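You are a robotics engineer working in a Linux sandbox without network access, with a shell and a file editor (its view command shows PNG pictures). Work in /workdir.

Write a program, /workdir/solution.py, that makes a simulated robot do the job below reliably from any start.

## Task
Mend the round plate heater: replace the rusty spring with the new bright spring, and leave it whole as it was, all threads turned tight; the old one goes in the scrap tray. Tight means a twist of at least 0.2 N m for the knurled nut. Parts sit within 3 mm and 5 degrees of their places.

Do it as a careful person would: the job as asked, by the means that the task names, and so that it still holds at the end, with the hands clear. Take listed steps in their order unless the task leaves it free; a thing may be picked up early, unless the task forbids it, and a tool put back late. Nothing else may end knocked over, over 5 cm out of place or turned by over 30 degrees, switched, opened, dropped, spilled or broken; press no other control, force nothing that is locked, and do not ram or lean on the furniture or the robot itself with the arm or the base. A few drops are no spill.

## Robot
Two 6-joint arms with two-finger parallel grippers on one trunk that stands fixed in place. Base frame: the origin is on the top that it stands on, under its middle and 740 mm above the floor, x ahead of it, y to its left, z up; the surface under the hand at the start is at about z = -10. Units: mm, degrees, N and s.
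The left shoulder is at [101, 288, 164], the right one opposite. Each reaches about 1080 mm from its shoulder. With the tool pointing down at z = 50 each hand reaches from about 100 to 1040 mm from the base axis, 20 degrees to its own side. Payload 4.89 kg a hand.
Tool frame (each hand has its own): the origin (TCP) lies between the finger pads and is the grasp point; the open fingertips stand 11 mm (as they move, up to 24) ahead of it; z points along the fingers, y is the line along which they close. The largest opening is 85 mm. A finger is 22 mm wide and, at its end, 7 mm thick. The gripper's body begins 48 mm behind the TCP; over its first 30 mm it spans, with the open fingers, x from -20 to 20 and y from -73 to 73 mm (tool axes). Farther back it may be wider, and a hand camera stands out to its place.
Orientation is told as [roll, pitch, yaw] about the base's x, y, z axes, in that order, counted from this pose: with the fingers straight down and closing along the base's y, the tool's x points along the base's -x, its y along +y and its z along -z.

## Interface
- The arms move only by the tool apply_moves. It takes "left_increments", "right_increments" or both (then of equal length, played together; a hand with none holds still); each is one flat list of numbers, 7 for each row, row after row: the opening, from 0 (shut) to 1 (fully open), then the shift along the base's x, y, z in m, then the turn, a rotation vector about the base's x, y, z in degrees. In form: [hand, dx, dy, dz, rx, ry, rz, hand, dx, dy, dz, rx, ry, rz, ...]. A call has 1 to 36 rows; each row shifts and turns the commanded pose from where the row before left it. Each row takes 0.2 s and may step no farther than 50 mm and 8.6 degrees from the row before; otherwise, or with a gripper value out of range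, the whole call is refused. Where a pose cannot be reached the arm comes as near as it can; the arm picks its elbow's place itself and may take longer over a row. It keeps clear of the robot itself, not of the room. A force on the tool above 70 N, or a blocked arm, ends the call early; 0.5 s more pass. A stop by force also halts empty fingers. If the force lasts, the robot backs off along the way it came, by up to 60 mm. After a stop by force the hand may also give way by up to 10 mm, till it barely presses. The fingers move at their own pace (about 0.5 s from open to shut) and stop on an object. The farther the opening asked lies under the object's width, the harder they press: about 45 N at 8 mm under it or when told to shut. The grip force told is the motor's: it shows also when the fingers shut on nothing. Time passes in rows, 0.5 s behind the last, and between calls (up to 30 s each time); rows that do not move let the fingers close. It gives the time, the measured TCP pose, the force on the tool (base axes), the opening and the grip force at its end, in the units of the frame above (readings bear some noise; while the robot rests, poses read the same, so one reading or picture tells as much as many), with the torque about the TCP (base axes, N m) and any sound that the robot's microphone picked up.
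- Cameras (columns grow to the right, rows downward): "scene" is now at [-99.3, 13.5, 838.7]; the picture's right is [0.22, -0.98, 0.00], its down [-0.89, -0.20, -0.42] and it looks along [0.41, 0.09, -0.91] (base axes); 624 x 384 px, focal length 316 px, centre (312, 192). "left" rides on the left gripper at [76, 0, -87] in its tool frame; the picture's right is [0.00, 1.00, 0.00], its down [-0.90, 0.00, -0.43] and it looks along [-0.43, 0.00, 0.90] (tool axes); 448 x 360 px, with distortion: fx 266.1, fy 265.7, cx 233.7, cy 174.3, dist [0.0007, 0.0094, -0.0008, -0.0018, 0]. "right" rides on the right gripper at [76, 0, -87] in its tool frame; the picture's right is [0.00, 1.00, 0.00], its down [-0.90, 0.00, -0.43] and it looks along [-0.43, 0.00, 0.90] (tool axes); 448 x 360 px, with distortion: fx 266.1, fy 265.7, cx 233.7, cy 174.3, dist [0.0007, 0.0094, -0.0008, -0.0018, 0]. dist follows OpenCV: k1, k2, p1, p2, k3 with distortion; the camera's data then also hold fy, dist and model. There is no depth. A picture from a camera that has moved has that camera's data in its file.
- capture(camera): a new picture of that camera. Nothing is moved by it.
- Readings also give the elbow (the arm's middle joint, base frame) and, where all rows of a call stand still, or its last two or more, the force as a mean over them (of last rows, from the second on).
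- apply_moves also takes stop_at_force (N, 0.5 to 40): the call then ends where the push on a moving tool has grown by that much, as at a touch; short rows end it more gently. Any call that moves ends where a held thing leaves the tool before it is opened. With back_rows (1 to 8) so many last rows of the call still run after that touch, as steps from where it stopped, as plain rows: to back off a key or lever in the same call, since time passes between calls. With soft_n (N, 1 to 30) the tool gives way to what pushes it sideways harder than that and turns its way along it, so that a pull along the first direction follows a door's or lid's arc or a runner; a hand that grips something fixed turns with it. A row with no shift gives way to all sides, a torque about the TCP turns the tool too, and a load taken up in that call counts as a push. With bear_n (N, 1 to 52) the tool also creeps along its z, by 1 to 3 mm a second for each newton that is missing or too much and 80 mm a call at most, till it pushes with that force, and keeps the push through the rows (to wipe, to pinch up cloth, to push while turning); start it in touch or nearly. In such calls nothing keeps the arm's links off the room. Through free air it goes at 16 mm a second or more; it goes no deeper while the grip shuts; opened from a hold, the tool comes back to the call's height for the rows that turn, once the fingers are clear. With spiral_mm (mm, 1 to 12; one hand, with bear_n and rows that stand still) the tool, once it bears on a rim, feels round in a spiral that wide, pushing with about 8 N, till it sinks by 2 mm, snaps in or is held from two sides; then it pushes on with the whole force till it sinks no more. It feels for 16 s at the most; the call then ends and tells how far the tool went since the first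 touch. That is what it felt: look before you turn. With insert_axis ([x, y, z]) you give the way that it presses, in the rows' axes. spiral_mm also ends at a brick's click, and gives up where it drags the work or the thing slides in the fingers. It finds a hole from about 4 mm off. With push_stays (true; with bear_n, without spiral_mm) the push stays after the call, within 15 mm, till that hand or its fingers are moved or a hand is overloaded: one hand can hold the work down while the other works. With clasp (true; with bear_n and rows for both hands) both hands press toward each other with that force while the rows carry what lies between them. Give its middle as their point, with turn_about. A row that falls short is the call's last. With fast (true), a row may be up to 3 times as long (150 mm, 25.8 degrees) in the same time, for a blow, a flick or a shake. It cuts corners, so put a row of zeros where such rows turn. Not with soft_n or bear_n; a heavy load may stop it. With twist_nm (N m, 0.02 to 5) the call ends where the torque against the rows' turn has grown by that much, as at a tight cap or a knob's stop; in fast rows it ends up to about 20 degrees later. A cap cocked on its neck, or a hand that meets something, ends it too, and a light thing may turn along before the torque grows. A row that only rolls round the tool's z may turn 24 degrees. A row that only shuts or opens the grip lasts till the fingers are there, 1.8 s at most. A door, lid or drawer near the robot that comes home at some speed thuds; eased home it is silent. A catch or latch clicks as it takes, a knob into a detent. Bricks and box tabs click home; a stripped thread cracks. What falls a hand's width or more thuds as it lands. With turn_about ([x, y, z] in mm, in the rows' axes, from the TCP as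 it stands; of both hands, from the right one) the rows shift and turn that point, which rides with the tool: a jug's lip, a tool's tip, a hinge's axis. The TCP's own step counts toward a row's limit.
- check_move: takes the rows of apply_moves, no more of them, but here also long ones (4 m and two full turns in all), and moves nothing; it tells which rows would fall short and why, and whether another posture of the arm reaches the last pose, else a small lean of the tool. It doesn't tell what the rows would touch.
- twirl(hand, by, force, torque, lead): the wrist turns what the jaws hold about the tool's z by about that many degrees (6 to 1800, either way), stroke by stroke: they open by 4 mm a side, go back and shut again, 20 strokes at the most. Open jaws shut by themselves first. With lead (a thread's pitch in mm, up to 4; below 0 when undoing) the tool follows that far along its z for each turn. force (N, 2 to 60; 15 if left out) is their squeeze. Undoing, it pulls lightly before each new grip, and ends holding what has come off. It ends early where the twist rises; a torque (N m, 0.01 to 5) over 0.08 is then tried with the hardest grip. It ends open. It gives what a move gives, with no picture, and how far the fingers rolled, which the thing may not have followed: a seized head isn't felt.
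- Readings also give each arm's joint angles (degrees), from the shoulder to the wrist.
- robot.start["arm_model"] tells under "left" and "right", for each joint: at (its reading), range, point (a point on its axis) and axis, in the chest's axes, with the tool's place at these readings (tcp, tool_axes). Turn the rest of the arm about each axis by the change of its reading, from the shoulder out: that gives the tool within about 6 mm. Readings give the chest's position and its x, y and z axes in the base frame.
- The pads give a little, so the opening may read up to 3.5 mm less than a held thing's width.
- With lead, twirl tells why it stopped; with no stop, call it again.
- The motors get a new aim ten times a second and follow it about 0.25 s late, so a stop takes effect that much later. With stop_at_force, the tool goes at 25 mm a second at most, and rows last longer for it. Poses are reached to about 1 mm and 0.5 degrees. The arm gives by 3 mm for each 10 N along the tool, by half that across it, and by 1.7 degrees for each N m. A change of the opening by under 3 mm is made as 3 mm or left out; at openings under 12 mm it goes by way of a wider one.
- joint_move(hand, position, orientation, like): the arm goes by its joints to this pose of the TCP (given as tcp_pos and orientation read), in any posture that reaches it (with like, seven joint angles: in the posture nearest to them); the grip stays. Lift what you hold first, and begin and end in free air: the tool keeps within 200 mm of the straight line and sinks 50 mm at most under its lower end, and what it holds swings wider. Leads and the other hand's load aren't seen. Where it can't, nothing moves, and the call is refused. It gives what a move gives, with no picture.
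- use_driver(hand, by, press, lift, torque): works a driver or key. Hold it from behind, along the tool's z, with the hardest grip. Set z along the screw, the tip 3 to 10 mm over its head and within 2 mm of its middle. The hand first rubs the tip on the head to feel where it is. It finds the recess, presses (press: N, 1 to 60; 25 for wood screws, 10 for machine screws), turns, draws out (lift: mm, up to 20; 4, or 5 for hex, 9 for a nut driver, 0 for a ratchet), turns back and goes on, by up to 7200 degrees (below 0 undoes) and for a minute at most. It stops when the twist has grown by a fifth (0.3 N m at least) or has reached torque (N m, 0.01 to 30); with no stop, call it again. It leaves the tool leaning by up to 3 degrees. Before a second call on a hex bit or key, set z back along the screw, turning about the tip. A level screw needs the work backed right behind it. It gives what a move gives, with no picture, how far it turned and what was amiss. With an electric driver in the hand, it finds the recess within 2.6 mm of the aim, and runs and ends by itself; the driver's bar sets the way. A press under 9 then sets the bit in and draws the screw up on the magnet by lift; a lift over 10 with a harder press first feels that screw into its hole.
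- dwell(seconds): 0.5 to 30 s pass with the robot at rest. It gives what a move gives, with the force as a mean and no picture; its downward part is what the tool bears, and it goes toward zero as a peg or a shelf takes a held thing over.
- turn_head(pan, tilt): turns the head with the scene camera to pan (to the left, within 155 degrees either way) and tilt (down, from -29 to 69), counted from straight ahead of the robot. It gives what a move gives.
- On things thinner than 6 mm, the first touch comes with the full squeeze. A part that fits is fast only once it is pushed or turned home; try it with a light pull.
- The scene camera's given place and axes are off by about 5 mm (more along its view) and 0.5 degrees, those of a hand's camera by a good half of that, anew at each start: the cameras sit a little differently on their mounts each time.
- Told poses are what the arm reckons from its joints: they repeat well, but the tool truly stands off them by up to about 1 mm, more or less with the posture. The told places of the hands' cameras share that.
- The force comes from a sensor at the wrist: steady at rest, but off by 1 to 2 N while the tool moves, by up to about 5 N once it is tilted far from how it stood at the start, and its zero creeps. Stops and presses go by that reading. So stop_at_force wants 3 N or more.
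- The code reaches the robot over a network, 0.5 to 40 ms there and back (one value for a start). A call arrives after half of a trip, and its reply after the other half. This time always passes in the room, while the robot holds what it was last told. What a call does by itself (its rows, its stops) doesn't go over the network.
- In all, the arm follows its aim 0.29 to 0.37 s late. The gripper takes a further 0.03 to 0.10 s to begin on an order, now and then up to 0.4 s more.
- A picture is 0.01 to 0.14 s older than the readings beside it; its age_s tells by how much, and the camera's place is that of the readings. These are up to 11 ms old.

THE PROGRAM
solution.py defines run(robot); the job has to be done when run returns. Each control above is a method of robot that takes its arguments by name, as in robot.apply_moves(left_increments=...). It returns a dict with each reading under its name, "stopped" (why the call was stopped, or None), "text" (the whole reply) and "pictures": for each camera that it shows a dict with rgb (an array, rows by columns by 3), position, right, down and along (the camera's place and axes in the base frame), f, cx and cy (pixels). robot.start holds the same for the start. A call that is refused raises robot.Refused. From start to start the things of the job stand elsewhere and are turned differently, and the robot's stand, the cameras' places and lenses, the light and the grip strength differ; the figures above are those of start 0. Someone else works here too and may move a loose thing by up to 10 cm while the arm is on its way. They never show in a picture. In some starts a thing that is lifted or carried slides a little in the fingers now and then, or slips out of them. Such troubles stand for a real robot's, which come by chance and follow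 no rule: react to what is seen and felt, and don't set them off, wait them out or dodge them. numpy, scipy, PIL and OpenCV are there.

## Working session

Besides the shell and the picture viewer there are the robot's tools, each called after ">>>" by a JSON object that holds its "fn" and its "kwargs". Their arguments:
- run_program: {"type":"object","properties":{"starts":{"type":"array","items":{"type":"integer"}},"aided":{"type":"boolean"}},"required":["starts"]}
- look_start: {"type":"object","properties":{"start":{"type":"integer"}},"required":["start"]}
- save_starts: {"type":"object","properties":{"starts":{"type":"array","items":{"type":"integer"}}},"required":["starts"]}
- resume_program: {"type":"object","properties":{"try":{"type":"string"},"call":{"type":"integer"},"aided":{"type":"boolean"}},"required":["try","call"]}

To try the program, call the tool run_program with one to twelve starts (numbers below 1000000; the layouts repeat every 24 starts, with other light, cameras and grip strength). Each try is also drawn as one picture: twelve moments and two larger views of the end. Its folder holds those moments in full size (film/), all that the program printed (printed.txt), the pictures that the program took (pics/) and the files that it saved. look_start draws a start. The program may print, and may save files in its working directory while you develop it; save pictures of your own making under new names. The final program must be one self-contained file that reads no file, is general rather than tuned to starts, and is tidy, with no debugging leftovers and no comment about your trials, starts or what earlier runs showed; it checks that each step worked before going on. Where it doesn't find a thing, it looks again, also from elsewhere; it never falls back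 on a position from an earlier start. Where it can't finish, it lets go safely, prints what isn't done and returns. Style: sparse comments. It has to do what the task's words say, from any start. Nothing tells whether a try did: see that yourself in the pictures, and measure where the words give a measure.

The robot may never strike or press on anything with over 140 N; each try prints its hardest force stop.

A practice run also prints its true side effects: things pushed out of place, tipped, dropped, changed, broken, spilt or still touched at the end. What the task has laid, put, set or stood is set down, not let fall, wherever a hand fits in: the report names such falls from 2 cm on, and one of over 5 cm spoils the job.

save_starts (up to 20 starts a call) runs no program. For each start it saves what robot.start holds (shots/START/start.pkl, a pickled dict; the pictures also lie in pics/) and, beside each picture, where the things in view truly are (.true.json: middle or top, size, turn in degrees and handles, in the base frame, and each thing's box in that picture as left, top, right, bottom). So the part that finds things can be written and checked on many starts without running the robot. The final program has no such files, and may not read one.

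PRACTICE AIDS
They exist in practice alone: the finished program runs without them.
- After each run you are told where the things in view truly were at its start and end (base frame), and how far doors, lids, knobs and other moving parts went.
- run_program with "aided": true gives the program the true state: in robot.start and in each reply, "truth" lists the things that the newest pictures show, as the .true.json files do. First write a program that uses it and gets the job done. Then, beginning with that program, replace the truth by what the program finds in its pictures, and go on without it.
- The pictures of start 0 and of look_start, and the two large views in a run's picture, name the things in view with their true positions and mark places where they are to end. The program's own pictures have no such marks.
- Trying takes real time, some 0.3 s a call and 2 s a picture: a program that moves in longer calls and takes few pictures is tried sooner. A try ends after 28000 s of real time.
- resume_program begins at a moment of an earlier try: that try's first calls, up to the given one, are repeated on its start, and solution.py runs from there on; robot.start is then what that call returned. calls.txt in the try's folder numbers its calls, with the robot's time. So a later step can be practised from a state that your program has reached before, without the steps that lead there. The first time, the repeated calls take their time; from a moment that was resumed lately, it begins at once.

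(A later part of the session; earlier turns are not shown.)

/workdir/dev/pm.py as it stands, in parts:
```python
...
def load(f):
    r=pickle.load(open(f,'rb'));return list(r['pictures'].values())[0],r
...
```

>>> {"fn": "run_program", "kwargs": {"starts": [5024,5025,5026,5027,5028,5029,5030,5031,5032,5033,5034,5035]}}

```text
start 5024: the program ran to its end; ended at 848 s after 485 calls; force stops 0; side effects: none; picture: runs/066_start5024/film.png
truly, at the start (base frame, mm): round plate heater middle [293.0, 84.0, 45.0], turned -101.0 degrees; bright spring middle [244.0, -13.0, 21.0], turned -5.0 degrees; spring bracket middle [275.0, 87.0, 84.0], turned -101.0 degrees; knurled nut middle [237.0, 95.0, 79.0], turned -101.0 degrees; knurled nut middle [305.0, 35.0, 79.0], turned -101.0 degrees; knurled nut middle [322.0, 124.0, 79.0], turned -101.0 degrees; scrap tray top [179.0, -131.0, 9.0], turned -104.0 degrees; leaflet middle [633.0, -18.0, 129.0], turned -99.0 degrees; green project board middle [321.0, 31.0, 7.0], turned -104.0 degrees
truly, at the end (base frame, mm): round plate heater middle [293.0, 84.0, 45.0], turned -101.0 degrees; bright spring middle [304.0, 36.0, 49.0], turned -101.0 degrees; bright spring middle [322.0, 124.0, 49.0], turned -101.0 degrees; spring bracket middle [276.0, 88.0, 84.0], turned -101.0 degrees; knurled nut middle [237.0, 95.0, 79.0], turned 56.0 degrees; knurled nut middle [305.0, 36.0, 79.0], turned 87.0 degrees; knurled nut middle [322.0, 124.0, 79.0], turned 137.0 degrees; rusty spring middle [178.0, -131.0, 25.0], turned -101.0 degrees; scrap tray top [179.0, -131.0, 9.0], turned -104.0 degrees

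start 5025: the program ran to its end; ended at 825 s after 507 calls; force stops 0; side effects: none; picture: runs/066_start5025/film.png
truly, at the start (base frame, mm): round plate heater middle [319.0, 58.0, 39.0], turned -139.0 degrees; bright spring middle [81.0, 222.0, 6.0], turned -4.0 degrees; spring bracket middle [307.0, 72.0, 78.0], turned -139.0 degrees; knurled nut middle [282.0, 101.0, 73.0], turned -139.0 degrees; knurled nut middle [299.0, 12.0, 73.0], turned -139.0 degrees; knurled nut middle [367.0, 72.0, 73.0], turned -139.0 degrees; scrap tray top [189.0, -107.0, 3.0], turned -104.0 degrees; leaflet middle [604.0, -16.0, 123.0], turned -104.0 degrees; green project board middle [333.0, 53.0, 2.0], turned -104.0 degrees
truly, at the end (base frame, mm): round plate heater middle [319.0, 59.0, 39.0], turned -139.0 degrees; bright spring middle [299.0, 14.0, 43.0], turned -139.0 degrees; bright spring middle [366.0, 73.0, 43.0], turned -139.0 degrees; spring bracket middle [307.0, 74.0, 78.0], turned -139.0 degrees; knurled nut middle [281.0, 102.0, 73.0], turned 17.0 degrees; knurled nut middle [299.0, 14.0, 73.0], turned 10.0 degrees; knurled nut middle [367.0, 73.0, 73.0], turned 42.0 degrees; rusty spring middle [189.0, -107.0, 19.0], turned -138.0 degrees; scrap tray top [190.0, -107.0, 3.0], turned -104.0 degrees

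start 5026: the program ran to its end; ended at 796 s after 430 calls; force stops 0; side effects: none; picture: runs/066_start5026/film.png
truly, at the start (base frame, mm): round plate heater middle [289.0, 42.0, 45.0], turned -72.0 degrees; bright spring middle [170.0, 154.0, 21.0], turned 35.0 degrees; spring bracket middle [272.0, 36.0, 84.0], turned -72.0 degrees; knurled nut middle [235.0, 24.0, 79.0], turned -72.0 degrees; knurled nut middle [323.0, 5.0, 79.0], turned -72.0 degrees; knurled nut middle [295.0, 91.0, 79.0], turned -72.0 degrees; scrap tray top [162.0, -122.0, 9.0], turned -101.0 degrees; leaflet middle [586.0, 10.0, 129.0], turned -99.0 degrees; green project board middle [296.0, 46.0, 8.0], turned -101.0 degrees
truly, at the end (base frame, mm): round plate heater middle [289.0, 43.0, 45.0], turned -72.0 degrees; bright spring middle [322.0, 6.0, 49.0], turned -72.0 degrees; bright spring middle [295.0, 92.0, 49.0], turned -72.0 degrees; spring bracket middle [272.0, 36.0, 84.0], turned -72.0 degrees; knurled nut middle [234.0, 25.0, 79.0], turned 86.0 degrees; knurled nut middle [322.0, 6.0, 79.0], turned 88.0 degrees; knurled nut middle [295.0, 92.0, 79.0], turned 87.0 degrees; rusty spring middle [161.0, -122.0, 25.0], turned -62.0 degrees; scrap tray top [162.0, -122.0, 9.0], turned -101.0 degrees

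start 5027: the program ran to its end; ended at 817 s after 444 calls; force stops 0; side effects: none; picture: runs/066_start5027/film.png
truly, at the start (base frame, mm): round plate heater middle [348.0, 88.0, 47.0], turned -128.0 degrees; bright spring middle [143.0, 177.0, 7.0], turned -104.0 degrees; spring bracket middle [333.0, 99.0, 86.0], turned -128.0 degrees; knurled nut middle [303.0, 123.0, 81.0], turned -128.0 degrees; knurled nut middle [337.0, 39.0, 81.0], turned -128.0 degrees; knurled nut middle [392.0, 111.0, 81.0], turned -128.0 degrees; scrap tray top [111.0, 95.0, 7.0], turned -106.0 degrees; leaflet middle [602.0, 26.0, 131.0], turned -102.0 degrees; green project board middle [318.0, 70.0, 9.0], turned -103.0 degrees
truly, at the end (base frame, mm): round plate heater middle [346.0, 88.0, 47.0], turned -128.0 degrees; bright spring middle [335.0, 40.0, 51.0], turned -128.0 degrees; bright spring middle [390.0, 111.0, 51.0], turned -128.0 degrees; spring bracket middle [332.0, 98.0, 86.0], turned -128.0 degrees; knurled nut middle [301.0, 123.0, 81.0], turned 40.0 degrees; knurled nut middle [335.0, 40.0, 81.0], turned 33.0 degrees; knurled nut middle [390.0, 111.0, 81.0], turned 44.0 degrees; rusty spring middle [106.0, 95.0, 22.0], turned -126.0 degrees; scrap tray top [111.0, 95.0, 7.0], turned -106.0 degrees

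start 5028: the program ran to its end; ended at 791 s after 454 calls; force stops 0; side effects: none; picture: runs/066_start5028/film.png
truly, at the start (base frame, mm): round plate heater middle [395.0, 5.0, 43.0], turned -45.0 degrees; bright spring middle [152.0, -22.0, 4.0], turned 80.0 degrees; bright spring middle [442.0, -12.0, 48.0], turned -45.0 degrees; spring bracket middle [382.0, -8.0, 83.0], turned -45.0 degrees; knurled nut middle [355.0, -36.0, 78.0], turned -45.0 degrees; knurled nut middle [442.0, -12.0, 78.0], turned -45.0 degrees; knurled nut middle [378.0, 51.0, 78.0], turned -45.0 degrees; rusty spring middle [355.0, -36.0, 48.0], turned -45.0 degrees; scrap tray top [220.0, -186.0, 8.0], turned -98.0 degrees; leaflet middle [636.0, -43.0, 127.0], turned -97.0 degrees; scrap tray middle [220.0, -186.0, 16.0], turned -98.0 degrees; green project board middle [345.0, -12.0, 6.0], turned -98.0 degrees
truly, at the end (base frame, mm): round plate heater middle [395.0, 5.0, 43.0], turned -45.0 degrees; bright spring middle [441.0, -12.0, 48.0], turned -45.0 degrees; bright spring middle [378.0, 52.0, 48.0], turned -45.0 degrees; spring bracket middle [382.0, -7.0, 83.0], turned -45.0 degrees; knurled nut middle [354.0, -35.0, 78.0], turned 115.0 degrees; knurled nut middle [441.0, -12.0, 78.0], turned 97.0 degrees; knurled nut middle [378.0, 52.0, 78.0], turned 109.0 degrees; rusty spring middle [220.0, -187.0, 24.0], turned -45.0 degrees; scrap tray top [220.0, -186.0, 8.0], turned -98.0 degrees

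start 5029: the program ran to its end; ended at 741 s after 416 calls; force stops 0; side effects: none; picture: runs/066_start5029/film.png
truly, at the start (base frame, mm): round plate heater middle [301.0, 41.0, 48.0], turned -106.0 degrees; bright spring middle [117.0, 87.0, 25.0], turned -128.0 degrees; spring bracket middle [284.0, 46.0, 87.0], turned -106.0 degrees; knurled nut middle [247.0, 57.0, 82.0], turned -106.0 degrees; knurled nut middle [309.0, -8.0, 82.0], turned -106.0 degrees; knurled nut middle [334.0, 78.0, 82.0], turned -106.0 degrees; scrap tray top [132.0, -59.0, 13.0], turned 88.0 degrees; leaflet middle [565.0, -34.0, 132.0], turned -94.0 degrees; green project board middle [270.0, 11.0, 11.0], turned -96.0 degrees
truly, at the end (base frame, mm): round plate heater middle [300.0, 43.0, 48.0], turned -106.0 degrees; bright spring middle [308.0, -6.0, 52.0], turned -106.0 degrees; bright spring middle [332.0, 81.0, 52.0], turned -106.0 degrees; spring bracket middle [283.0, 48.0, 87.0], turned -105.0 degrees; knurled nut middle [245.0, 59.0, 82.0], turned 81.0 degrees; knurled nut middle [308.0, -6.0, 82.0], turned 51.0 degrees; knurled nut middle [332.0, 81.0, 82.0], turned 85.0 degrees; rusty spring middle [131.0, -59.0, 29.0], turned -105.0 degrees; scrap tray top [131.0, -59.0, 13.0], turned 88.0 degrees

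start 5030: the program ran to its end; ended at 809 s after 482 calls; force stops 0; side effects: none; picture: runs/066_start5030/film.png
truly, at the start (base frame, mm): round plate heater middle [306.0, 48.0, 46.0], turned -65.0 degrees; bright spring middle [71.0, 91.0, 14.0], turned -76.0 degrees; spring bracket middle [289.0, 41.0, 86.0], turned -65.0 degrees; knurled nut middle [254.0, 24.0, 81.0], turned -65.0 degrees; knurled nut middle [344.0, 16.0, 81.0], turned -65.0 degrees; knurled nut middle [306.0, 98.0, 81.0], turned -65.0 degrees; scrap tray top [133.0, -160.0, 11.0], turned -99.0 degrees; leaflet middle [546.0, -3.0, 130.0], turned -99.0 degrees
truly, at the end (base frame, mm): round plate heater middle [304.0, 48.0, 46.0], turned -66.0 degrees; bright spring middle [342.0, 15.0, 51.0], turned -66.0 degrees; bright spring middle [305.0, 98.0, 51.0], turned -66.0 degrees; spring bracket middle [288.0, 41.0, 86.0], turned -66.0 degrees; knurled nut middle [252.0, 25.0, 81.0], turned 89.0 degrees; knurled nut middle [342.0, 15.0, 81.0], turned 92.0 degrees; knurled nut middle [305.0, 98.0, 81.0], turned 124.0 degrees; rusty spring middle [132.0, -161.0, 27.0], turned -66.0 degrees; scrap tray top [133.0, -161.0, 11.0], turned -99.0 degrees

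start 5031: the program ran to its end; ended at 773 s after 433 calls; force stops 0; side effects: none; picture: runs/066_start5031/film.png
truly, at the start (base frame, mm): round plate heater middle [353.0, 52.0, 39.0], turned -59.0 degrees; bright spring middle [200.0, 191.0, 16.0], turned -139.0 degrees; bright spring middle [394.0, 24.0, 44.0], turned -59.0 degrees; spring bracket middle [337.0, 42.0, 79.0], turned -59.0 degrees; knurled nut middle [304.0, 22.0, 74.0], turned -59.0 degrees; knurled nut middle [394.0, 24.0, 74.0], turned -59.0 degrees; knurled nut middle [347.0, 101.0, 74.0], turned -59.0 degrees; scrap tray top [268.0, -135.0, 4.0], turned -85.0 degrees; leaflet middle [647.0, 106.0, 123.0], turned -87.0 degrees; scrap tray middle [268.0, -135.0, 12.0], turned -85.0 degrees; green project board middle [351.0, 63.0, 2.0], turned -85.0 degrees
truly, at the end (base frame, mm): round plate heater middle [352.0, 53.0, 39.0], turned -59.0 degrees; bright spring middle [394.0, 25.0, 44.0], turned -59.0 degrees; bright spring middle [347.0, 102.0, 44.0], turned -59.0 degrees; spring bracket middle [338.0, 44.0, 79.0], turned -58.0 degrees; knurled nut middle [304.0, 23.0, 74.0], turned 144.0 degrees; knurled nut middle [394.0, 25.0, 74.0], turned 131.0 degrees; knurled nut middle [347.0, 102.0, 74.0], turned 146.0 degrees; rusty spring middle [267.0, -135.0, 20.0], turned -59.0 degrees; scrap tray top [268.0, -135.0, 4.0], turned -85.0 degrees; box of coloured card middle [52.0, -733.0, 30.0], turned -177.0 degrees

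start 5032: the program ran to its end; ended at 771 s after 432 calls; force stops 0; side effects: none; picture: runs/066_start5032/film.png
truly, at the start (base frame, mm): round plate heater middle [325.0, 79.0, 47.0], turned -102.0 degrees; bright spring middle [180.0, 109.0, 23.0], turned -135.0 degrees; spring bracket middle [308.0, 83.0, 86.0], turned -102.0 degrees; knurled nut middle [270.0, 91.0, 81.0], turned -102.0 degrees; knurled nut middle [337.0, 31.0, 81.0], turned -102.0 degrees; knurled nut middle [355.0, 119.0, 81.0], turned -102.0 degrees; scrap tray top [164.0, -46.0, 11.0], turned -47.0 degrees; leaflet middle [620.0, -3.0, 131.0], turned -98.0 degrees; green project board middle [312.0, 37.0, 10.0], turned -102.0 degrees
truly, at the end (base frame, mm): round plate heater middle [326.0, 79.0, 47.0], turned -102.0 degrees; bright spring middle [337.0, 30.0, 51.0], turned -102.0 degrees; bright spring middle [355.0, 118.0, 51.0], turned -102.0 degrees; spring bracket middle [307.0, 83.0, 86.0], turned -102.0 degrees; knurled nut middle [270.0, 90.0, 81.0], turned 130.0 degrees; knurled nut middle [337.0, 30.0, 81.0], turned 58.0 degrees; knurled nut middle [355.0, 118.0, 81.0], turned 90.0 degrees; rusty spring middle [164.0, -46.0, 27.0], turned -102.0 degrees; scrap tray top [164.0, -46.0, 11.0], turned -47.0 degrees

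start 5033: the program ran to its end; ended at 785 s after 441 calls; force stops 0; side effects: none; picture: runs/066_start5033/film.png
truly, at the start (base frame, mm): round plate heater middle [332.0, 83.0, 42.0], turned -111.0 degrees; bright spring middle [172.0, 38.0, 18.0], turned -11.0 degrees; bright spring middle [368.0, 118.0, 46.0], turned -111.0 degrees; spring bracket middle [315.0, 90.0, 81.0], turned -111.0 degrees; knurled nut middle [279.0, 104.0, 76.0], turned -111.0 degrees; knurled nut middle [336.0, 34.0, 76.0], turned -111.0 degrees; knurled nut middle [368.0, 118.0, 76.0], turned -111.0 degrees; scrap tray top [169.0, -120.0, 6.0], turned -22.0 degrees; leaflet middle [622.0, -6.0, 126.0], turned -78.0 degrees; green project board middle [310.0, -9.0, 5.0], turned -81.0 degrees
truly, at the end (base frame, mm): round plate heater middle [330.0, 81.0, 42.0], turned -114.0 degrees; bright spring middle [331.0, 32.0, 46.0], turned -114.0 degrees; bright spring middle [368.0, 114.0, 46.0], turned -114.0 degrees; spring bracket middle [314.0, 89.0, 81.0], turned -114.0 degrees; knurled nut middle [278.0, 104.0, 76.0], turned 70.0 degrees; knurled nut middle [331.0, 32.0, 76.0], turned 55.0 degrees; knurled nut middle [368.0, 114.0, 76.0], turned 70.0 degrees; rusty spring middle [169.0, -120.0, 22.0], turned -111.0 degrees; scrap tray top [169.0, -120.0, 6.0], turned -22.0 degrees; box of coloured card middle [134.0, -877.0, 32.0], turned -169.0 degrees

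start 5034: the program ran to its end; ended at 754 s after 411 calls; force stops 0; side effects: none; picture: runs/066_start5034/film.png
truly, at the start (base frame, mm): round plate heater middle [352.0, 2.0, 46.0], turned -80.0 degrees; bright spring middle [234.0, 56.0, 23.0], turned -1.0 degrees; bright spring middle [380.0, -39.0, 50.0], turned -80.0 degrees; spring bracket middle [334.0, -2.0, 85.0], turned -80.0 degrees; knurled nut middle [295.0, -9.0, 80.0], turned -80.0 degrees; knurled nut middle [380.0, -39.0, 80.0], turned -80.0 degrees; knurled nut middle [364.0, 50.0, 80.0], turned -80.0 degrees; scrap tray top [112.0, -25.0, 9.0], turned 67.0 degrees; leaflet middle [583.0, -63.0, 130.0], turned -103.0 degrees; green project board middle [307.0, 11.0, 9.0], turned -103.0 degrees
truly, at the end (base frame, mm): round plate heater middle [352.0, 2.0, 46.0], turned -80.0 degrees; bright spring middle [380.0, -39.0, 50.0], turned -80.0 degrees; bright spring middle [364.0, 50.0, 50.0], turned -80.0 degrees; spring bracket middle [335.0, -1.0, 85.0], turned -80.0 degrees; knurled nut middle [295.0, -8.0, 80.0], turned 73.0 degrees; knurled nut middle [380.0, -39.0, 80.0], turned 78.0 degrees; knurled nut middle [364.0, 50.0, 80.0], turned 125.0 degrees; rusty spring middle [106.0, -24.0, 24.0], turned -80.0 degrees; scrap tray top [111.0, -25.0, 9.0], turned 68.0 degrees

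start 5035: the program ran to its end; ended at 850 s after 456 calls; force stops 0; side effects: none; picture: runs/066_start5035/film.png
truly, at the start (base frame, mm): round plate heater middle [-197.0, -99.0, 48.0], turned 78.0 degrees; bright spring middle [-56.0, -179.0, 16.0], turned 27.0 degrees; spring bracket middle [-179.0, -103.0, 88.0], turned 78.0 degrees; knurled nut middle [-141.0, -111.0, 83.0], turned 78.0 degrees; knurled nut middle [-208.0, -51.0, 83.0], turned 78.0 degrees; knurled nut middle [-226.0, -139.0, 83.0], turned 78.0 degrees
truly, at the end (base frame, mm): round plate heater middle [-196.0, -101.0, 48.0], turned 78.0 degrees; bright spring middle [-139.0, -112.0, 53.0], turned 26.0 degrees; bright spring middle [-207.0, -52.0, 53.0], turned 78.0 degrees; bright spring middle [-226.0, -141.0, 53.0], turned 78.0 degrees; spring bracket middle [-179.0, -104.0, 88.0], turned 79.0 degrees; knurled nut middle [-140.0, -112.0, 83.0], turned -122.0 degrees; knurled nut middle [-207.0, -52.0, 83.0], turned -103.0 degrees; knurled nut middle [-226.0, -141.0, 83.0], turned -128.0 degrees; rusty spring middle [-144.0, 101.0, 29.0], turned 78.0 degrees; scrap tray top [-148.0, 104.0, 13.0], turned 92.0 degrees
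truly, parts that move: hole punch lever turns from 0 (shut) to 16 (open) degrees: -0 at the start, -0 to -0 on the way, -0 at the end; stapler arm turns from 0 (shut) to 9 (open) degrees: -0 at the start, -0 to -0 on the way, -0 at the end
```

```bash
cd /workdir; cp solution.py dev/final_066.py; ls runs/066_start5024 runs/066_start5024/film; ls runs/066_start5024/pics | tail -4; for d in runs/066_*; do echo "$d printed=$(wc -c < $d/printed.txt) pics=$(ls $d/pics/*.png | wc -l)"; done; cut -d' ' -f4- runs/066_*/calls.txt | sort | uniq -c | sort -rn | head
```

```text
runs/066_start5024:
calls.txt
film
film.png
pics
printed.txt
solution.py

runs/066_start5024/film:
00_0s.png
01_38s.png
02_67s.png
03_114s.png
04_148s.png
05_218s.png
06_273s.png
07_380s.png
08_469s.png
09_649s.png
10_761s.png
11_848s.png
500_left.json
500_left.png
530_left.json
530_left.png
runs/066_start5024 printed=0 pics=59
runs/066_start5025 printed=0 pics=57
runs/066_start5026 printed=0 pics=53
runs/066_start5027 printed=0 pics=58
runs/066_start5028 printed=0 pics=55
runs/066_start5029 printed=0 pics=53
runs/066_start5030 printed=0 pics=59
runs/066_start5031 printed=0 pics=57
runs/066_start5032 printed=0 pics=56
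runs/066_start5033 printed=0 pics=53
runs/066_start5034 printed=0 pics=53
runs/066_start5035 printed=0 pics=56
   3741 apply_moves
   1014 check_move
    633 capture
      3 turn_head
```

View /workdir/runs/066_start5024/film.png

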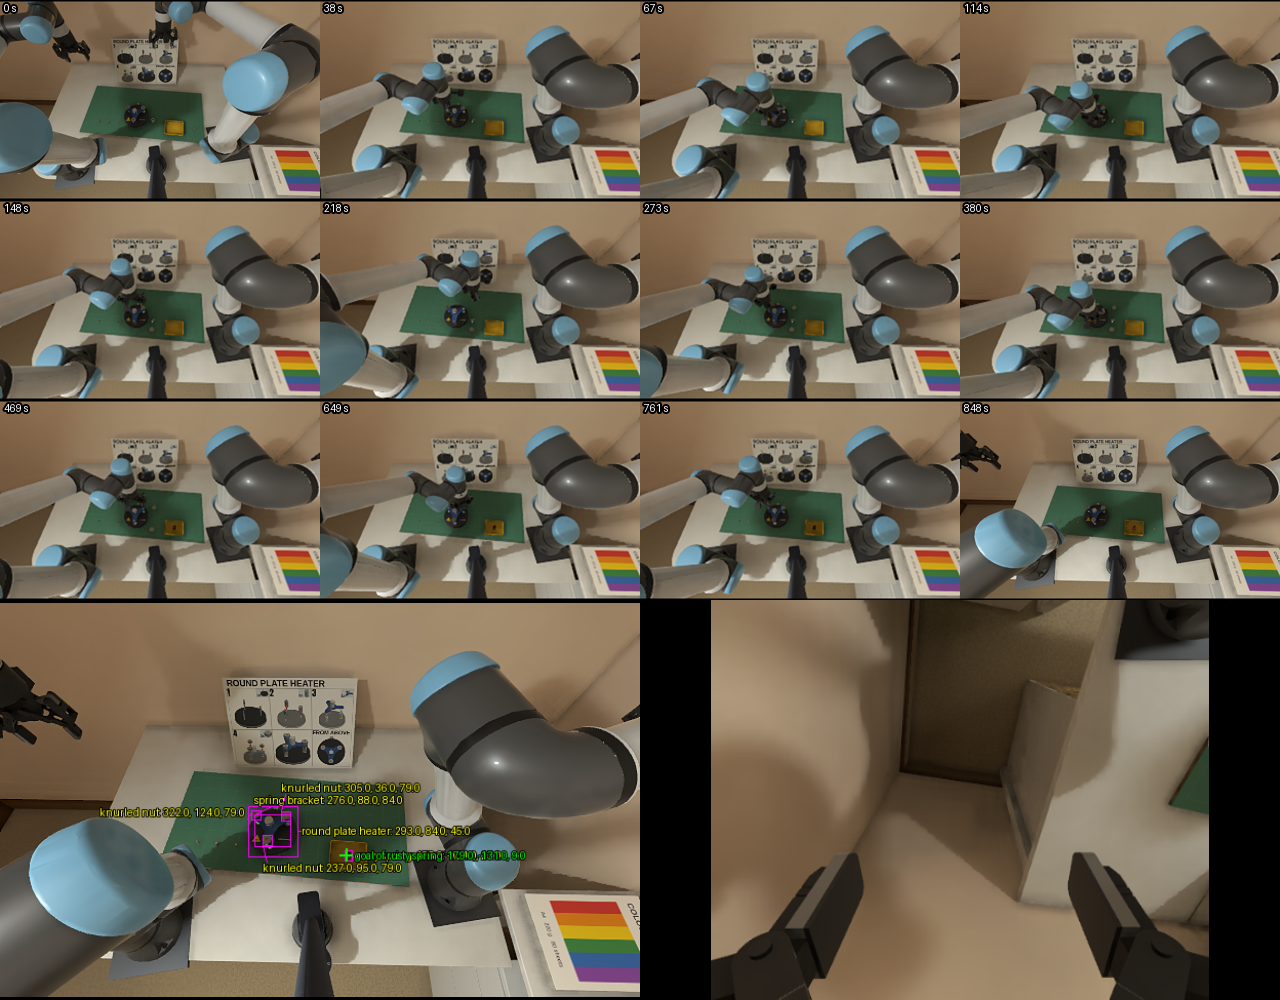

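```bash
cd /workdir; cat > dev/t62.py <<'EOF'
import glob,cv2,numpy as np,re
tiles=[]
for d in sorted(glob.glob('runs/066_*')):
    fs=sorted((f for f in glob.glob(d+'/pics/*.png') if 'scene' not in f and '/000_' not in f),key=lambda f:int(re.search(r'/(\d+)_\w+\.png',f)[1]))
    for f in (fs[-20],fs[-1]):
        im=cv2.imread(f)[115:345,105:355]; im=cv2.convertScaleAbs(im,alpha=1.4)
        cv2.putText(im,d[-4:]+' '+f.split('/')[-1][:3],(4,14),0,.45,(0,255,255),1); tiles.append(im)
cv2.imwrite('/tmp/o.png',np.vstack([np.hstack(tiles[i:i+6]) for i in range(0,24,6)]))
EOF
python3 dev/t62.py
```

```text
(no output)
```

View /tmp/o.png

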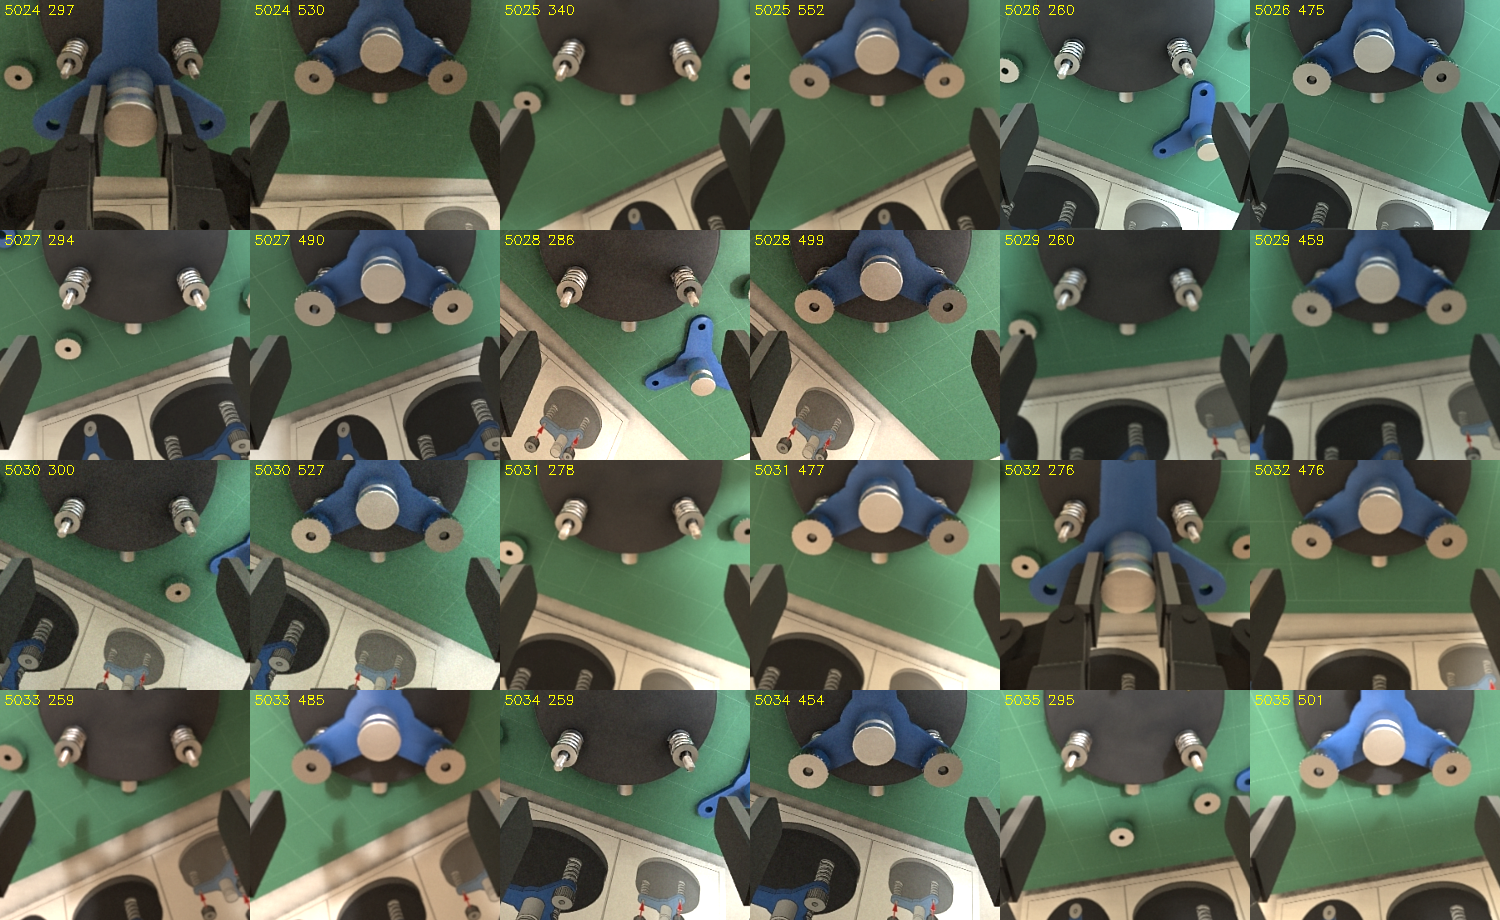

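```bash
cd /workdir; cat > dev/t62.py <<'EOF'
import glob,cv2,numpy as np,re,json
tiles=[]
def pics(d): return sorted((f for f in glob.glob(d+'/pics/*.png') if 'scene' not in f and '/000_' not in f),key=lambda f:int(re.search(r'/(\d+)_\w+\.png',f)[1]))
for d in sorted(glob.glob('runs/066_*')):
    fs=pics(d)
    for f in (fs[-21 if d[-4:] in('5024','5032') else -20],fs[-1]):
        im=cv2.imread(f)[10:230,105:355]; im=cv2.convertScaleAbs(im,alpha=1.4)
        cv2.putText(im,d[-4:]+' '+f.split('/')[-1][:3],(4,14),0,.45,(0,255,255),1); tiles.append(im)
    P=[np.array(json.load(open(f[:-3]+'json'))['position']) for f in fs]
    print(d[-4:],''.join('H' if np.linalg.norm(p-P[-1])<9 else '.' for p in P))
cv2.imwrite('/tmp/o.png',np.vstack([np.hstack(tiles[i:i+6]) for i in range(0,24,6)]))
EOF
python3 dev/t62.py
```

```text
5024 ........H....HHH..HHHH........HH..HH..HHH..HHH..H..HHH
5025 ........H......HHHHHH..........HH..HH..HHH..HHH..HHH
5026 ........H....HHHHHH........HH..HH..HHH..HHH..HHH
5027 ........H.........HHHHHH........HH..HH..HHH..HHH..HHH
5028 ........H......HHHHHH........HH..HH..HHH..HHH..HHH
5029 ........H....HHHHHH........HH..HH..HHH..HHH..HHH
5030 ........H....HHH..HHHH........HH..H..HH..HHH..HHH..HHH
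5031 ........H.....HHHHHH........HH..H..HH..HHH..HHH..HHH
5032 ........H....HHHHHH........HH..HH..H..HHH..HHH..HHH
5033 ........H....HHHHHH........HH..HH..HHH..HHH..HHH
5034 ........H....HHHHHH........HH..HH..HHH..HHH..HHH
5035 ........H....HHHHHH........HH..HH..HHH..HHH..HHH
```

View /tmp/o.png

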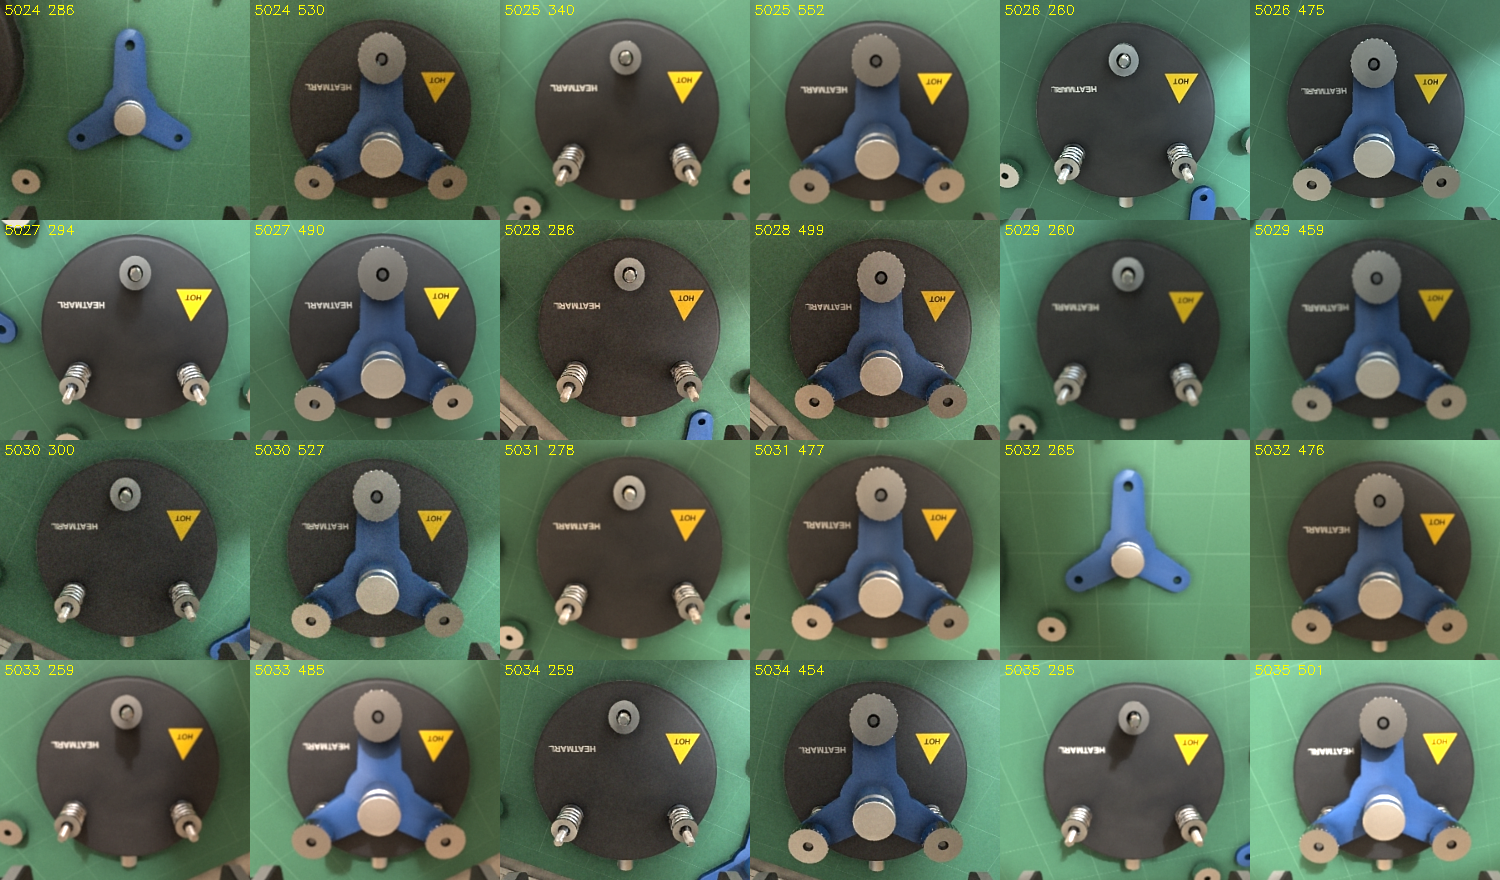

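```bash
cd /workdir; cat > dev/t63.py <<'EOF'
import glob,cv2,numpy as np,re
def pics(d): return sorted((f for f in glob.glob(d+'/pics/*.png') if 'scene' not in f and '/000_' not in f),key=lambda f:int(re.search(r'/(\d+)_\w+\.png',f)[1]))
tiles=[]
for s,ix in (('5024',(16,17,31,48,49)),('5030',(16,17,34,35,36)),('5031',(32,33,34)),('5032',(28,35,36))):
    fs=pics('runs/066_start'+s)
    for i in ix:
        im=cv2.resize(cv2.convertScaleAbs(cv2.imread(fs[i]),alpha=1.3),None,fx=.75,fy=.75,interpolation=cv2.INTER_AREA)
        cv2.putText(im,s+' #%d '%i+fs[i].split('/')[-1][:3],(4,14),0,.5,(0,255,255),1); tiles.append(im)
cv2.imwrite('/tmp/o.png',np.vstack([np.hstack(tiles[i:i+4]) for i in range(0,16,4)]))
EOF
python3 dev/t63.py
```

```text
(no output)
```

View /tmp/o.png

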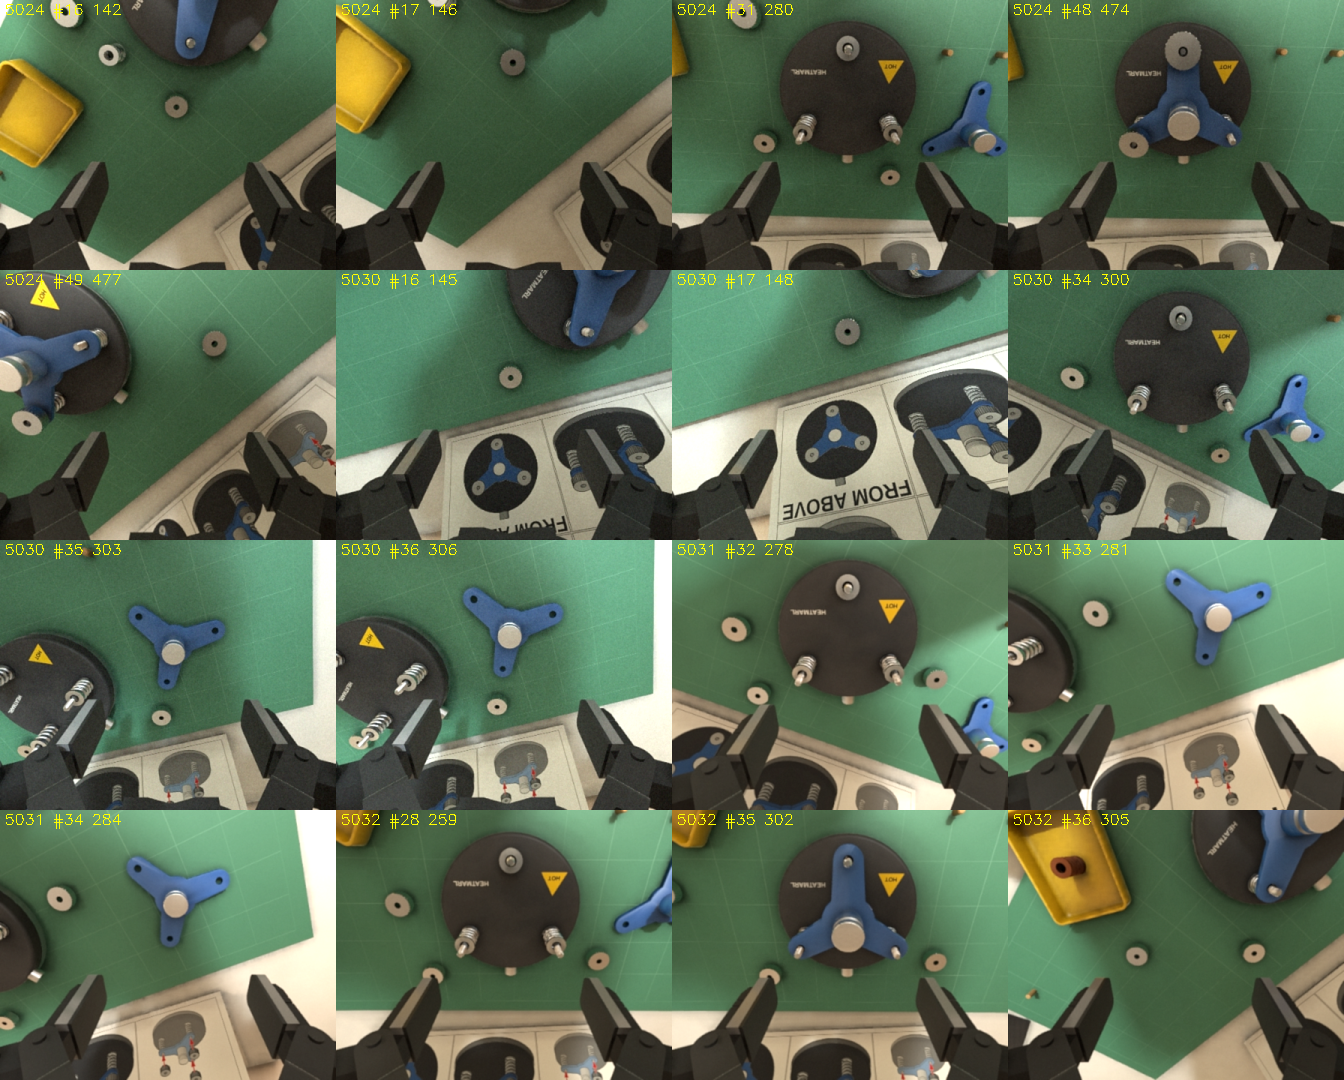

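```bash
cd /workdir; python3 - <<'EOF'
for s,ix in (('5024',(15,48)),('5030',(15,37)),('5031',(35,)),('5032',(35,))):
    L=[l.split() for l in open(f'runs/066_start{s}/calls.txt')]
    L=[l for l in L if l[0].isdigit()]
    caps=[i for i,l in enumerate(L) if l[3]=='capture'][2:]
    for k in ix:
        print(s,k,' '.join(f'{l[0]}{l[3][0] if l[3][0]=="a" else l[3][:2]}({float(l[1])-float(p[1]):.1f})' for p,l in zip(L[caps[k]-13:],L[caps[k]-12:caps[k]+1])))
EOF
cat > dev/t64.py <<'EOF'
exec(open('dev/t63.py').read().split('tiles=[]')[0])
tiles=[]
for s,ix in (('5030',(34,37)),('5031',(32,35)),('5032',(32,35)),('5024',(45,48))):
    fs=pics('runs/066_start'+s)
    for i in ix:
        im=cv2.resize(cv2.convertScaleAbs(cv2.imread(fs[i]),alpha=1.3),None,fx=.75,fy=.75,interpolation=cv2.INTER_AREA)
        cv2.putText(im,s+' #%d '%i,(4,14),0,.5,(0,255,255),1); tiles.append(im)
cv2.imwrite('/tmp/o.png',np.vstack([np.hstack(tiles[i:i+4]) for i in range(0,8,4)]))
EOF
python3 dev/t64.py
```

```text
5024 15 103a(3.9) 104a(0.8) 105a(1.7) 106a(0.8) 107a(1.7) 108a(1.1) 109ch(0.0) 110a(1.5) 111a(2.9) 112a(1.3) 113ch(0.0) 114a(4.5) 115ca(0.0)
5024 48 416ca(0.1) 417ch(1.3) 418a(1.4) 419ca(0.1) 420ch(0.8) 421a(2.2) 422a(5.5) 423a(1.7) 424a(1.0) 425a(1.7) 426ch(0.0) 427a(2.3) 428ca(0.0)
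5030 15 105a(3.8) 106a(0.8) 107a(1.6) 108a(0.8) 109a(1.6) 110a(0.8) 111ch(0.0) 112a(1.4) 113a(0.4) 114a(0.8) 115ch(0.0) 116a(3.6) 117ca(0.0)
5030 37 267ch(0.8) 268a(1.1) 269ca(0.0) 270ch(0.8) 271a(3.0) 272a(4.7) 273a(1.6) 274a(1.0) 275a(2.4) 276a(1.2) 277ch(0.0) 278a(1.6) 279ca(0.0)
5031 35 246ch(0.7) 247a(1.3) 248ca(0.0) 249ch(0.7) 250a(3.3) 251a(4.8) 252a(1.7) 253a(1.0) 254a(2.5) 255a(1.2) 256ch(0.0) 257a(2.1) 258ca(0.0)
5032 35 253ca(0.0) 254ch(1.3) 255a(1.5) 256ca(0.0) 257ch(0.7) 258a(2.3) 259a(5.4) 260a(1.6) 261a(1.0) 262a(1.6) 263ch(0.0) 264a(2.2) 265ca(0.1)
```

View /tmp/o.png

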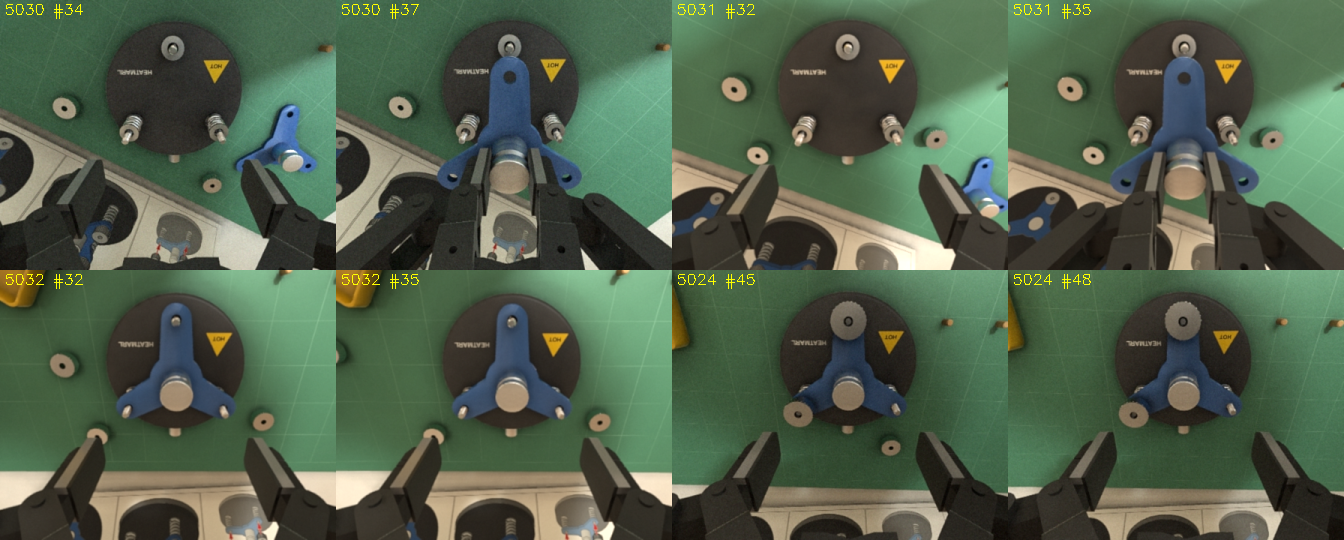

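```bash
cd /workdir; python3 - <<'EOF'
for s,c in (('5030',279),('5031',258)):
    L=[l.split() for l in open(f'runs/066_start{s}/calls.txt')]
    print(s,' '.join(f'{l[0]}{l[3][:2]}({float(l[1])-float(p[1]):.1f})' for p,l in zip(L[c-1:],L[c:c+12])))
EOF
for s in 5024 5029 5033; do tail -4 runs/066_start$s/calls.txt | tr '\n' ';'; echo; done
cat > solution.py <<'EOF'
def run(robot):
    s = robot.start
    print(s["stopped"], s["left_tcp_pos"], s["left_gripper_width"], [l for l in s["text"].split("\n") if "sound" in l or "heard" in l])
EOF
```

```text
5030 280ch(0.1) 281ap(1.0) 282ap(1.6) 283ap(3.6) 284ap(1.0) 285ap(1.0) 286ch(0.0) 287ap(1.6) 288ca(0.0) 289ch(0.1) 290ap(1.8) 291ca(0.0)
5031 259ch(0.1) 260ap(1.0) 261ap(1.7) 262ap(3.7) 263ap(1.1) 264ap(1.0) 265ch(0.0) 266ap(1.9) 267ca(0.0) 268ch(0.1) 269ap(1.7) 270ca(0.0)
482 842.9 s capture;483 843.8 s apply_moves;484 843.8 s check_move;485 847.7 s apply_moves;
413 736.5 s capture;414 737.3 s apply_moves;415 737.3 s check_move;416 741.4 s apply_moves;
438 780.0 s capture;439 780.9 s apply_moves;440 780.9 s check_move;441 784.7 s apply_moves;
```

>>> {"fn": "resume_program", "kwargs": {"try": "066_start5024", "call": 111}}

```text
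start 5024: the program ran to its end; ended at 220 s after 0 calls; force stops 0; side effects: none; picture: runs/067_start5024/film.png
truly, at the start (base frame, mm): round plate heater middle [293.0, 84.0, 45.0], turned -101.0 degrees; bright spring middle [244.0, -13.0, 21.0], turned -5.0 degrees; spring bracket middle [275.0, 87.0, 84.0], turned -101.0 degrees; knurled nut middle [237.0, 95.0, 79.0], turned -101.0 degrees; knurled nut middle [305.0, 35.0, 79.0], turned -101.0 degrees; knurled nut middle [322.0, 124.0, 79.0], turned -101.0 degrees; scrap tray top [179.0, -131.0, 9.0], turned -104.0 degrees; leaflet middle [633.0, -18.0, 129.0], turned -99.0 degrees; green project board middle [321.0, 31.0, 7.0], turned -104.0 degrees
truly, at the end (base frame, mm): round plate heater middle [293.0, 83.0, 45.0], turned -101.0 degrees; bright spring middle [244.0, -13.0, 21.0], turned -5.0 degrees; spring bracket middle [275.0, 87.0, 84.0], turned -101.0 degrees; knurled nut middle [189.0, 1.0, 13.0], turned 51.0 degrees; knurled nut middle [329.0, -32.0, 13.0], turned 84.0 degrees; knurled nut middle [322.0, 124.0, 79.0], turned -101.0 degrees; scrap tray top [179.0, -131.0, 9.0], turned -104.0 degrees; green project board middle [321.0, 31.0, 7.0], turned -104.0 degrees; scrap tray middle [179.0, -131.0, 17.0], turned -104.0 degrees; leaflet middle [633.0, -18.0, 129.0], turned -99.0 degrees
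stopped in row 13 (left hand): the held thing left the tool; the commanded pose is now the measured one [329.6, -32.5, 96.7] 0.0 []
```

>>> {"fn": "resume_program", "kwargs": {"try": "066_start5030", "call": 113}}

```text
start 5030: the program ran to its end; ended at 224 s after 0 calls; force stops 0; side effects: none; picture: runs/068_start5030/film.png
truly, at the start (base frame, mm): round plate heater middle [306.0, 48.0, 46.0], turned -65.0 degrees; bright spring middle [71.0, 91.0, 14.0], turned -76.0 degrees; spring bracket middle [289.0, 41.0, 86.0], turned -65.0 degrees; knurled nut middle [254.0, 24.0, 81.0], turned -65.0 degrees; knurled nut middle [344.0, 16.0, 81.0], turned -65.0 degrees; knurled nut middle [306.0, 98.0, 81.0], turned -65.0 degrees; scrap tray top [133.0, -160.0, 11.0], turned -99.0 degrees; leaflet middle [546.0, -3.0, 130.0], turned -99.0 degrees
truly, at the end (base frame, mm): round plate heater middle [305.0, 48.0, 46.0], turned -66.0 degrees; bright spring middle [71.0, 91.0, 14.0], turned -76.0 degrees; spring bracket middle [288.0, 41.0, 86.0], turned -66.0 degrees; knurled nut middle [181.0, -11.0, 15.0], turned 96.0 degrees; knurled nut middle [367.0, -65.0, 15.0], turned 99.0 degrees; knurled nut middle [305.0, 98.0, 81.0], turned -66.0 degrees; scrap tray top [132.0, -160.0, 11.0], turned -99.0 degrees; leaflet middle [546.0, -3.0, 130.0], turned -99.0 degrees; green project board middle [260.0, 12.0, 9.0], turned -99.0 degrees; scrap tray middle [132.0, -160.0, 19.0], turned -99.0 degrees
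stopped in row 1 (left hand): the held thing left the tool; the commanded pose is now the measured one [366.9, -64.1, 155.8] 0.0 ['heard: thud']
```

>>> {"fn": "resume_program", "kwargs": {"try": "066_start5032", "call": 261}}

```text
start 5032: the program ran to its end; ended at 459 s after 0 calls; force stops 0; side effects: none; picture: runs/069_start5032/film.png
truly, at the start (base frame, mm): round plate heater middle [325.0, 79.0, 47.0], turned -102.0 degrees; bright spring middle [180.0, 109.0, 23.0], turned -135.0 degrees; spring bracket middle [308.0, 83.0, 86.0], turned -102.0 degrees; knurled nut middle [270.0, 91.0, 81.0], turned -102.0 degrees; knurled nut middle [337.0, 31.0, 81.0], turned -102.0 degrees; knurled nut middle [355.0, 119.0, 81.0], turned -102.0 degrees; scrap tray top [164.0, -46.0, 11.0], turned -47.0 degrees; leaflet middle [620.0, -3.0, 131.0], turned -98.0 degrees; green project board middle [312.0, 37.0, 10.0], turned -102.0 degrees
truly, at the end (base frame, mm): round plate heater middle [325.0, 79.0, 47.0], turned -102.0 degrees; spring bracket middle [307.0, 83.0, 86.0], turned -102.0 degrees; knurled nut middle [264.0, -114.0, 15.0], turned 82.0 degrees; knurled nut middle [412.0, 176.0, 15.0], turned 89.0 degrees; rusty spring middle [164.0, -46.0, 27.0], turned -102.0 degrees; scrap tray top [164.0, -46.0, 11.0], turned -47.0 degrees; green project board middle [312.0, 37.0, 10.0], turned -102.0 degrees; scrap tray middle [164.0, -46.0, 20.0], turned -47.0 degrees; leaflet middle [620.0, -3.0, 131.0], turned -98.0 degrees
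None [293.3, -44.3, 33.8] 0.0 []
```

>>> {"fn": "resume_program", "kwargs": {"try": "066_start5024", "call": 424}}

```text
start 5024: the program ran to its end; ended at 741 s after 0 calls; force stops 0; side effects: none; picture: runs/070_start5024/film.png
truly, at the start (base frame, mm): round plate heater middle [293.0, 84.0, 45.0], turned -101.0 degrees; bright spring middle [244.0, -13.0, 21.0], turned -5.0 degrees; spring bracket middle [275.0, 87.0, 84.0], turned -101.0 degrees; knurled nut middle [237.0, 95.0, 79.0], turned -101.0 degrees; knurled nut middle [305.0, 35.0, 79.0], turned -101.0 degrees; knurled nut middle [322.0, 124.0, 79.0], turned -101.0 degrees; scrap tray top [179.0, -131.0, 9.0], turned -104.0 degrees; leaflet middle [633.0, -18.0, 129.0], turned -99.0 degrees; green project board middle [321.0, 31.0, 7.0], turned -104.0 degrees
truly, at the end (base frame, mm): round plate heater middle [312.0, 11.0, 45.0], turned 50.0 degrees; bright spring middle [231.0, -14.0, 21.0], turned -4.0 degrees; spring bracket middle [326.0, -2.0, 84.0], turned 49.0 degrees; knurled nut middle [183.0, 8.0, 13.0], turned 51.0 degrees; knurled nut middle [325.0, 36.0, 44.0], turned 161.0 degrees; knurled nut middle [267.0, -10.0, 79.0], turned 55.0 degrees; scrap tray top [174.0, -123.0, 9.0], turned -103.0 degrees; green project board middle [315.0, 39.0, 7.0], turned -103.0 degrees; leaflet middle [633.0, -18.0, 129.0], turned -99.0 degrees; scrap tray middle [174.0, -123.0, 17.0], turned -103.0 degrees
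None [389.0, 97.0, 94.3] 0.0 []
```

```bash
cd /workdir; cp dev/final_066.py solution.py
```

```text
(no output)
```

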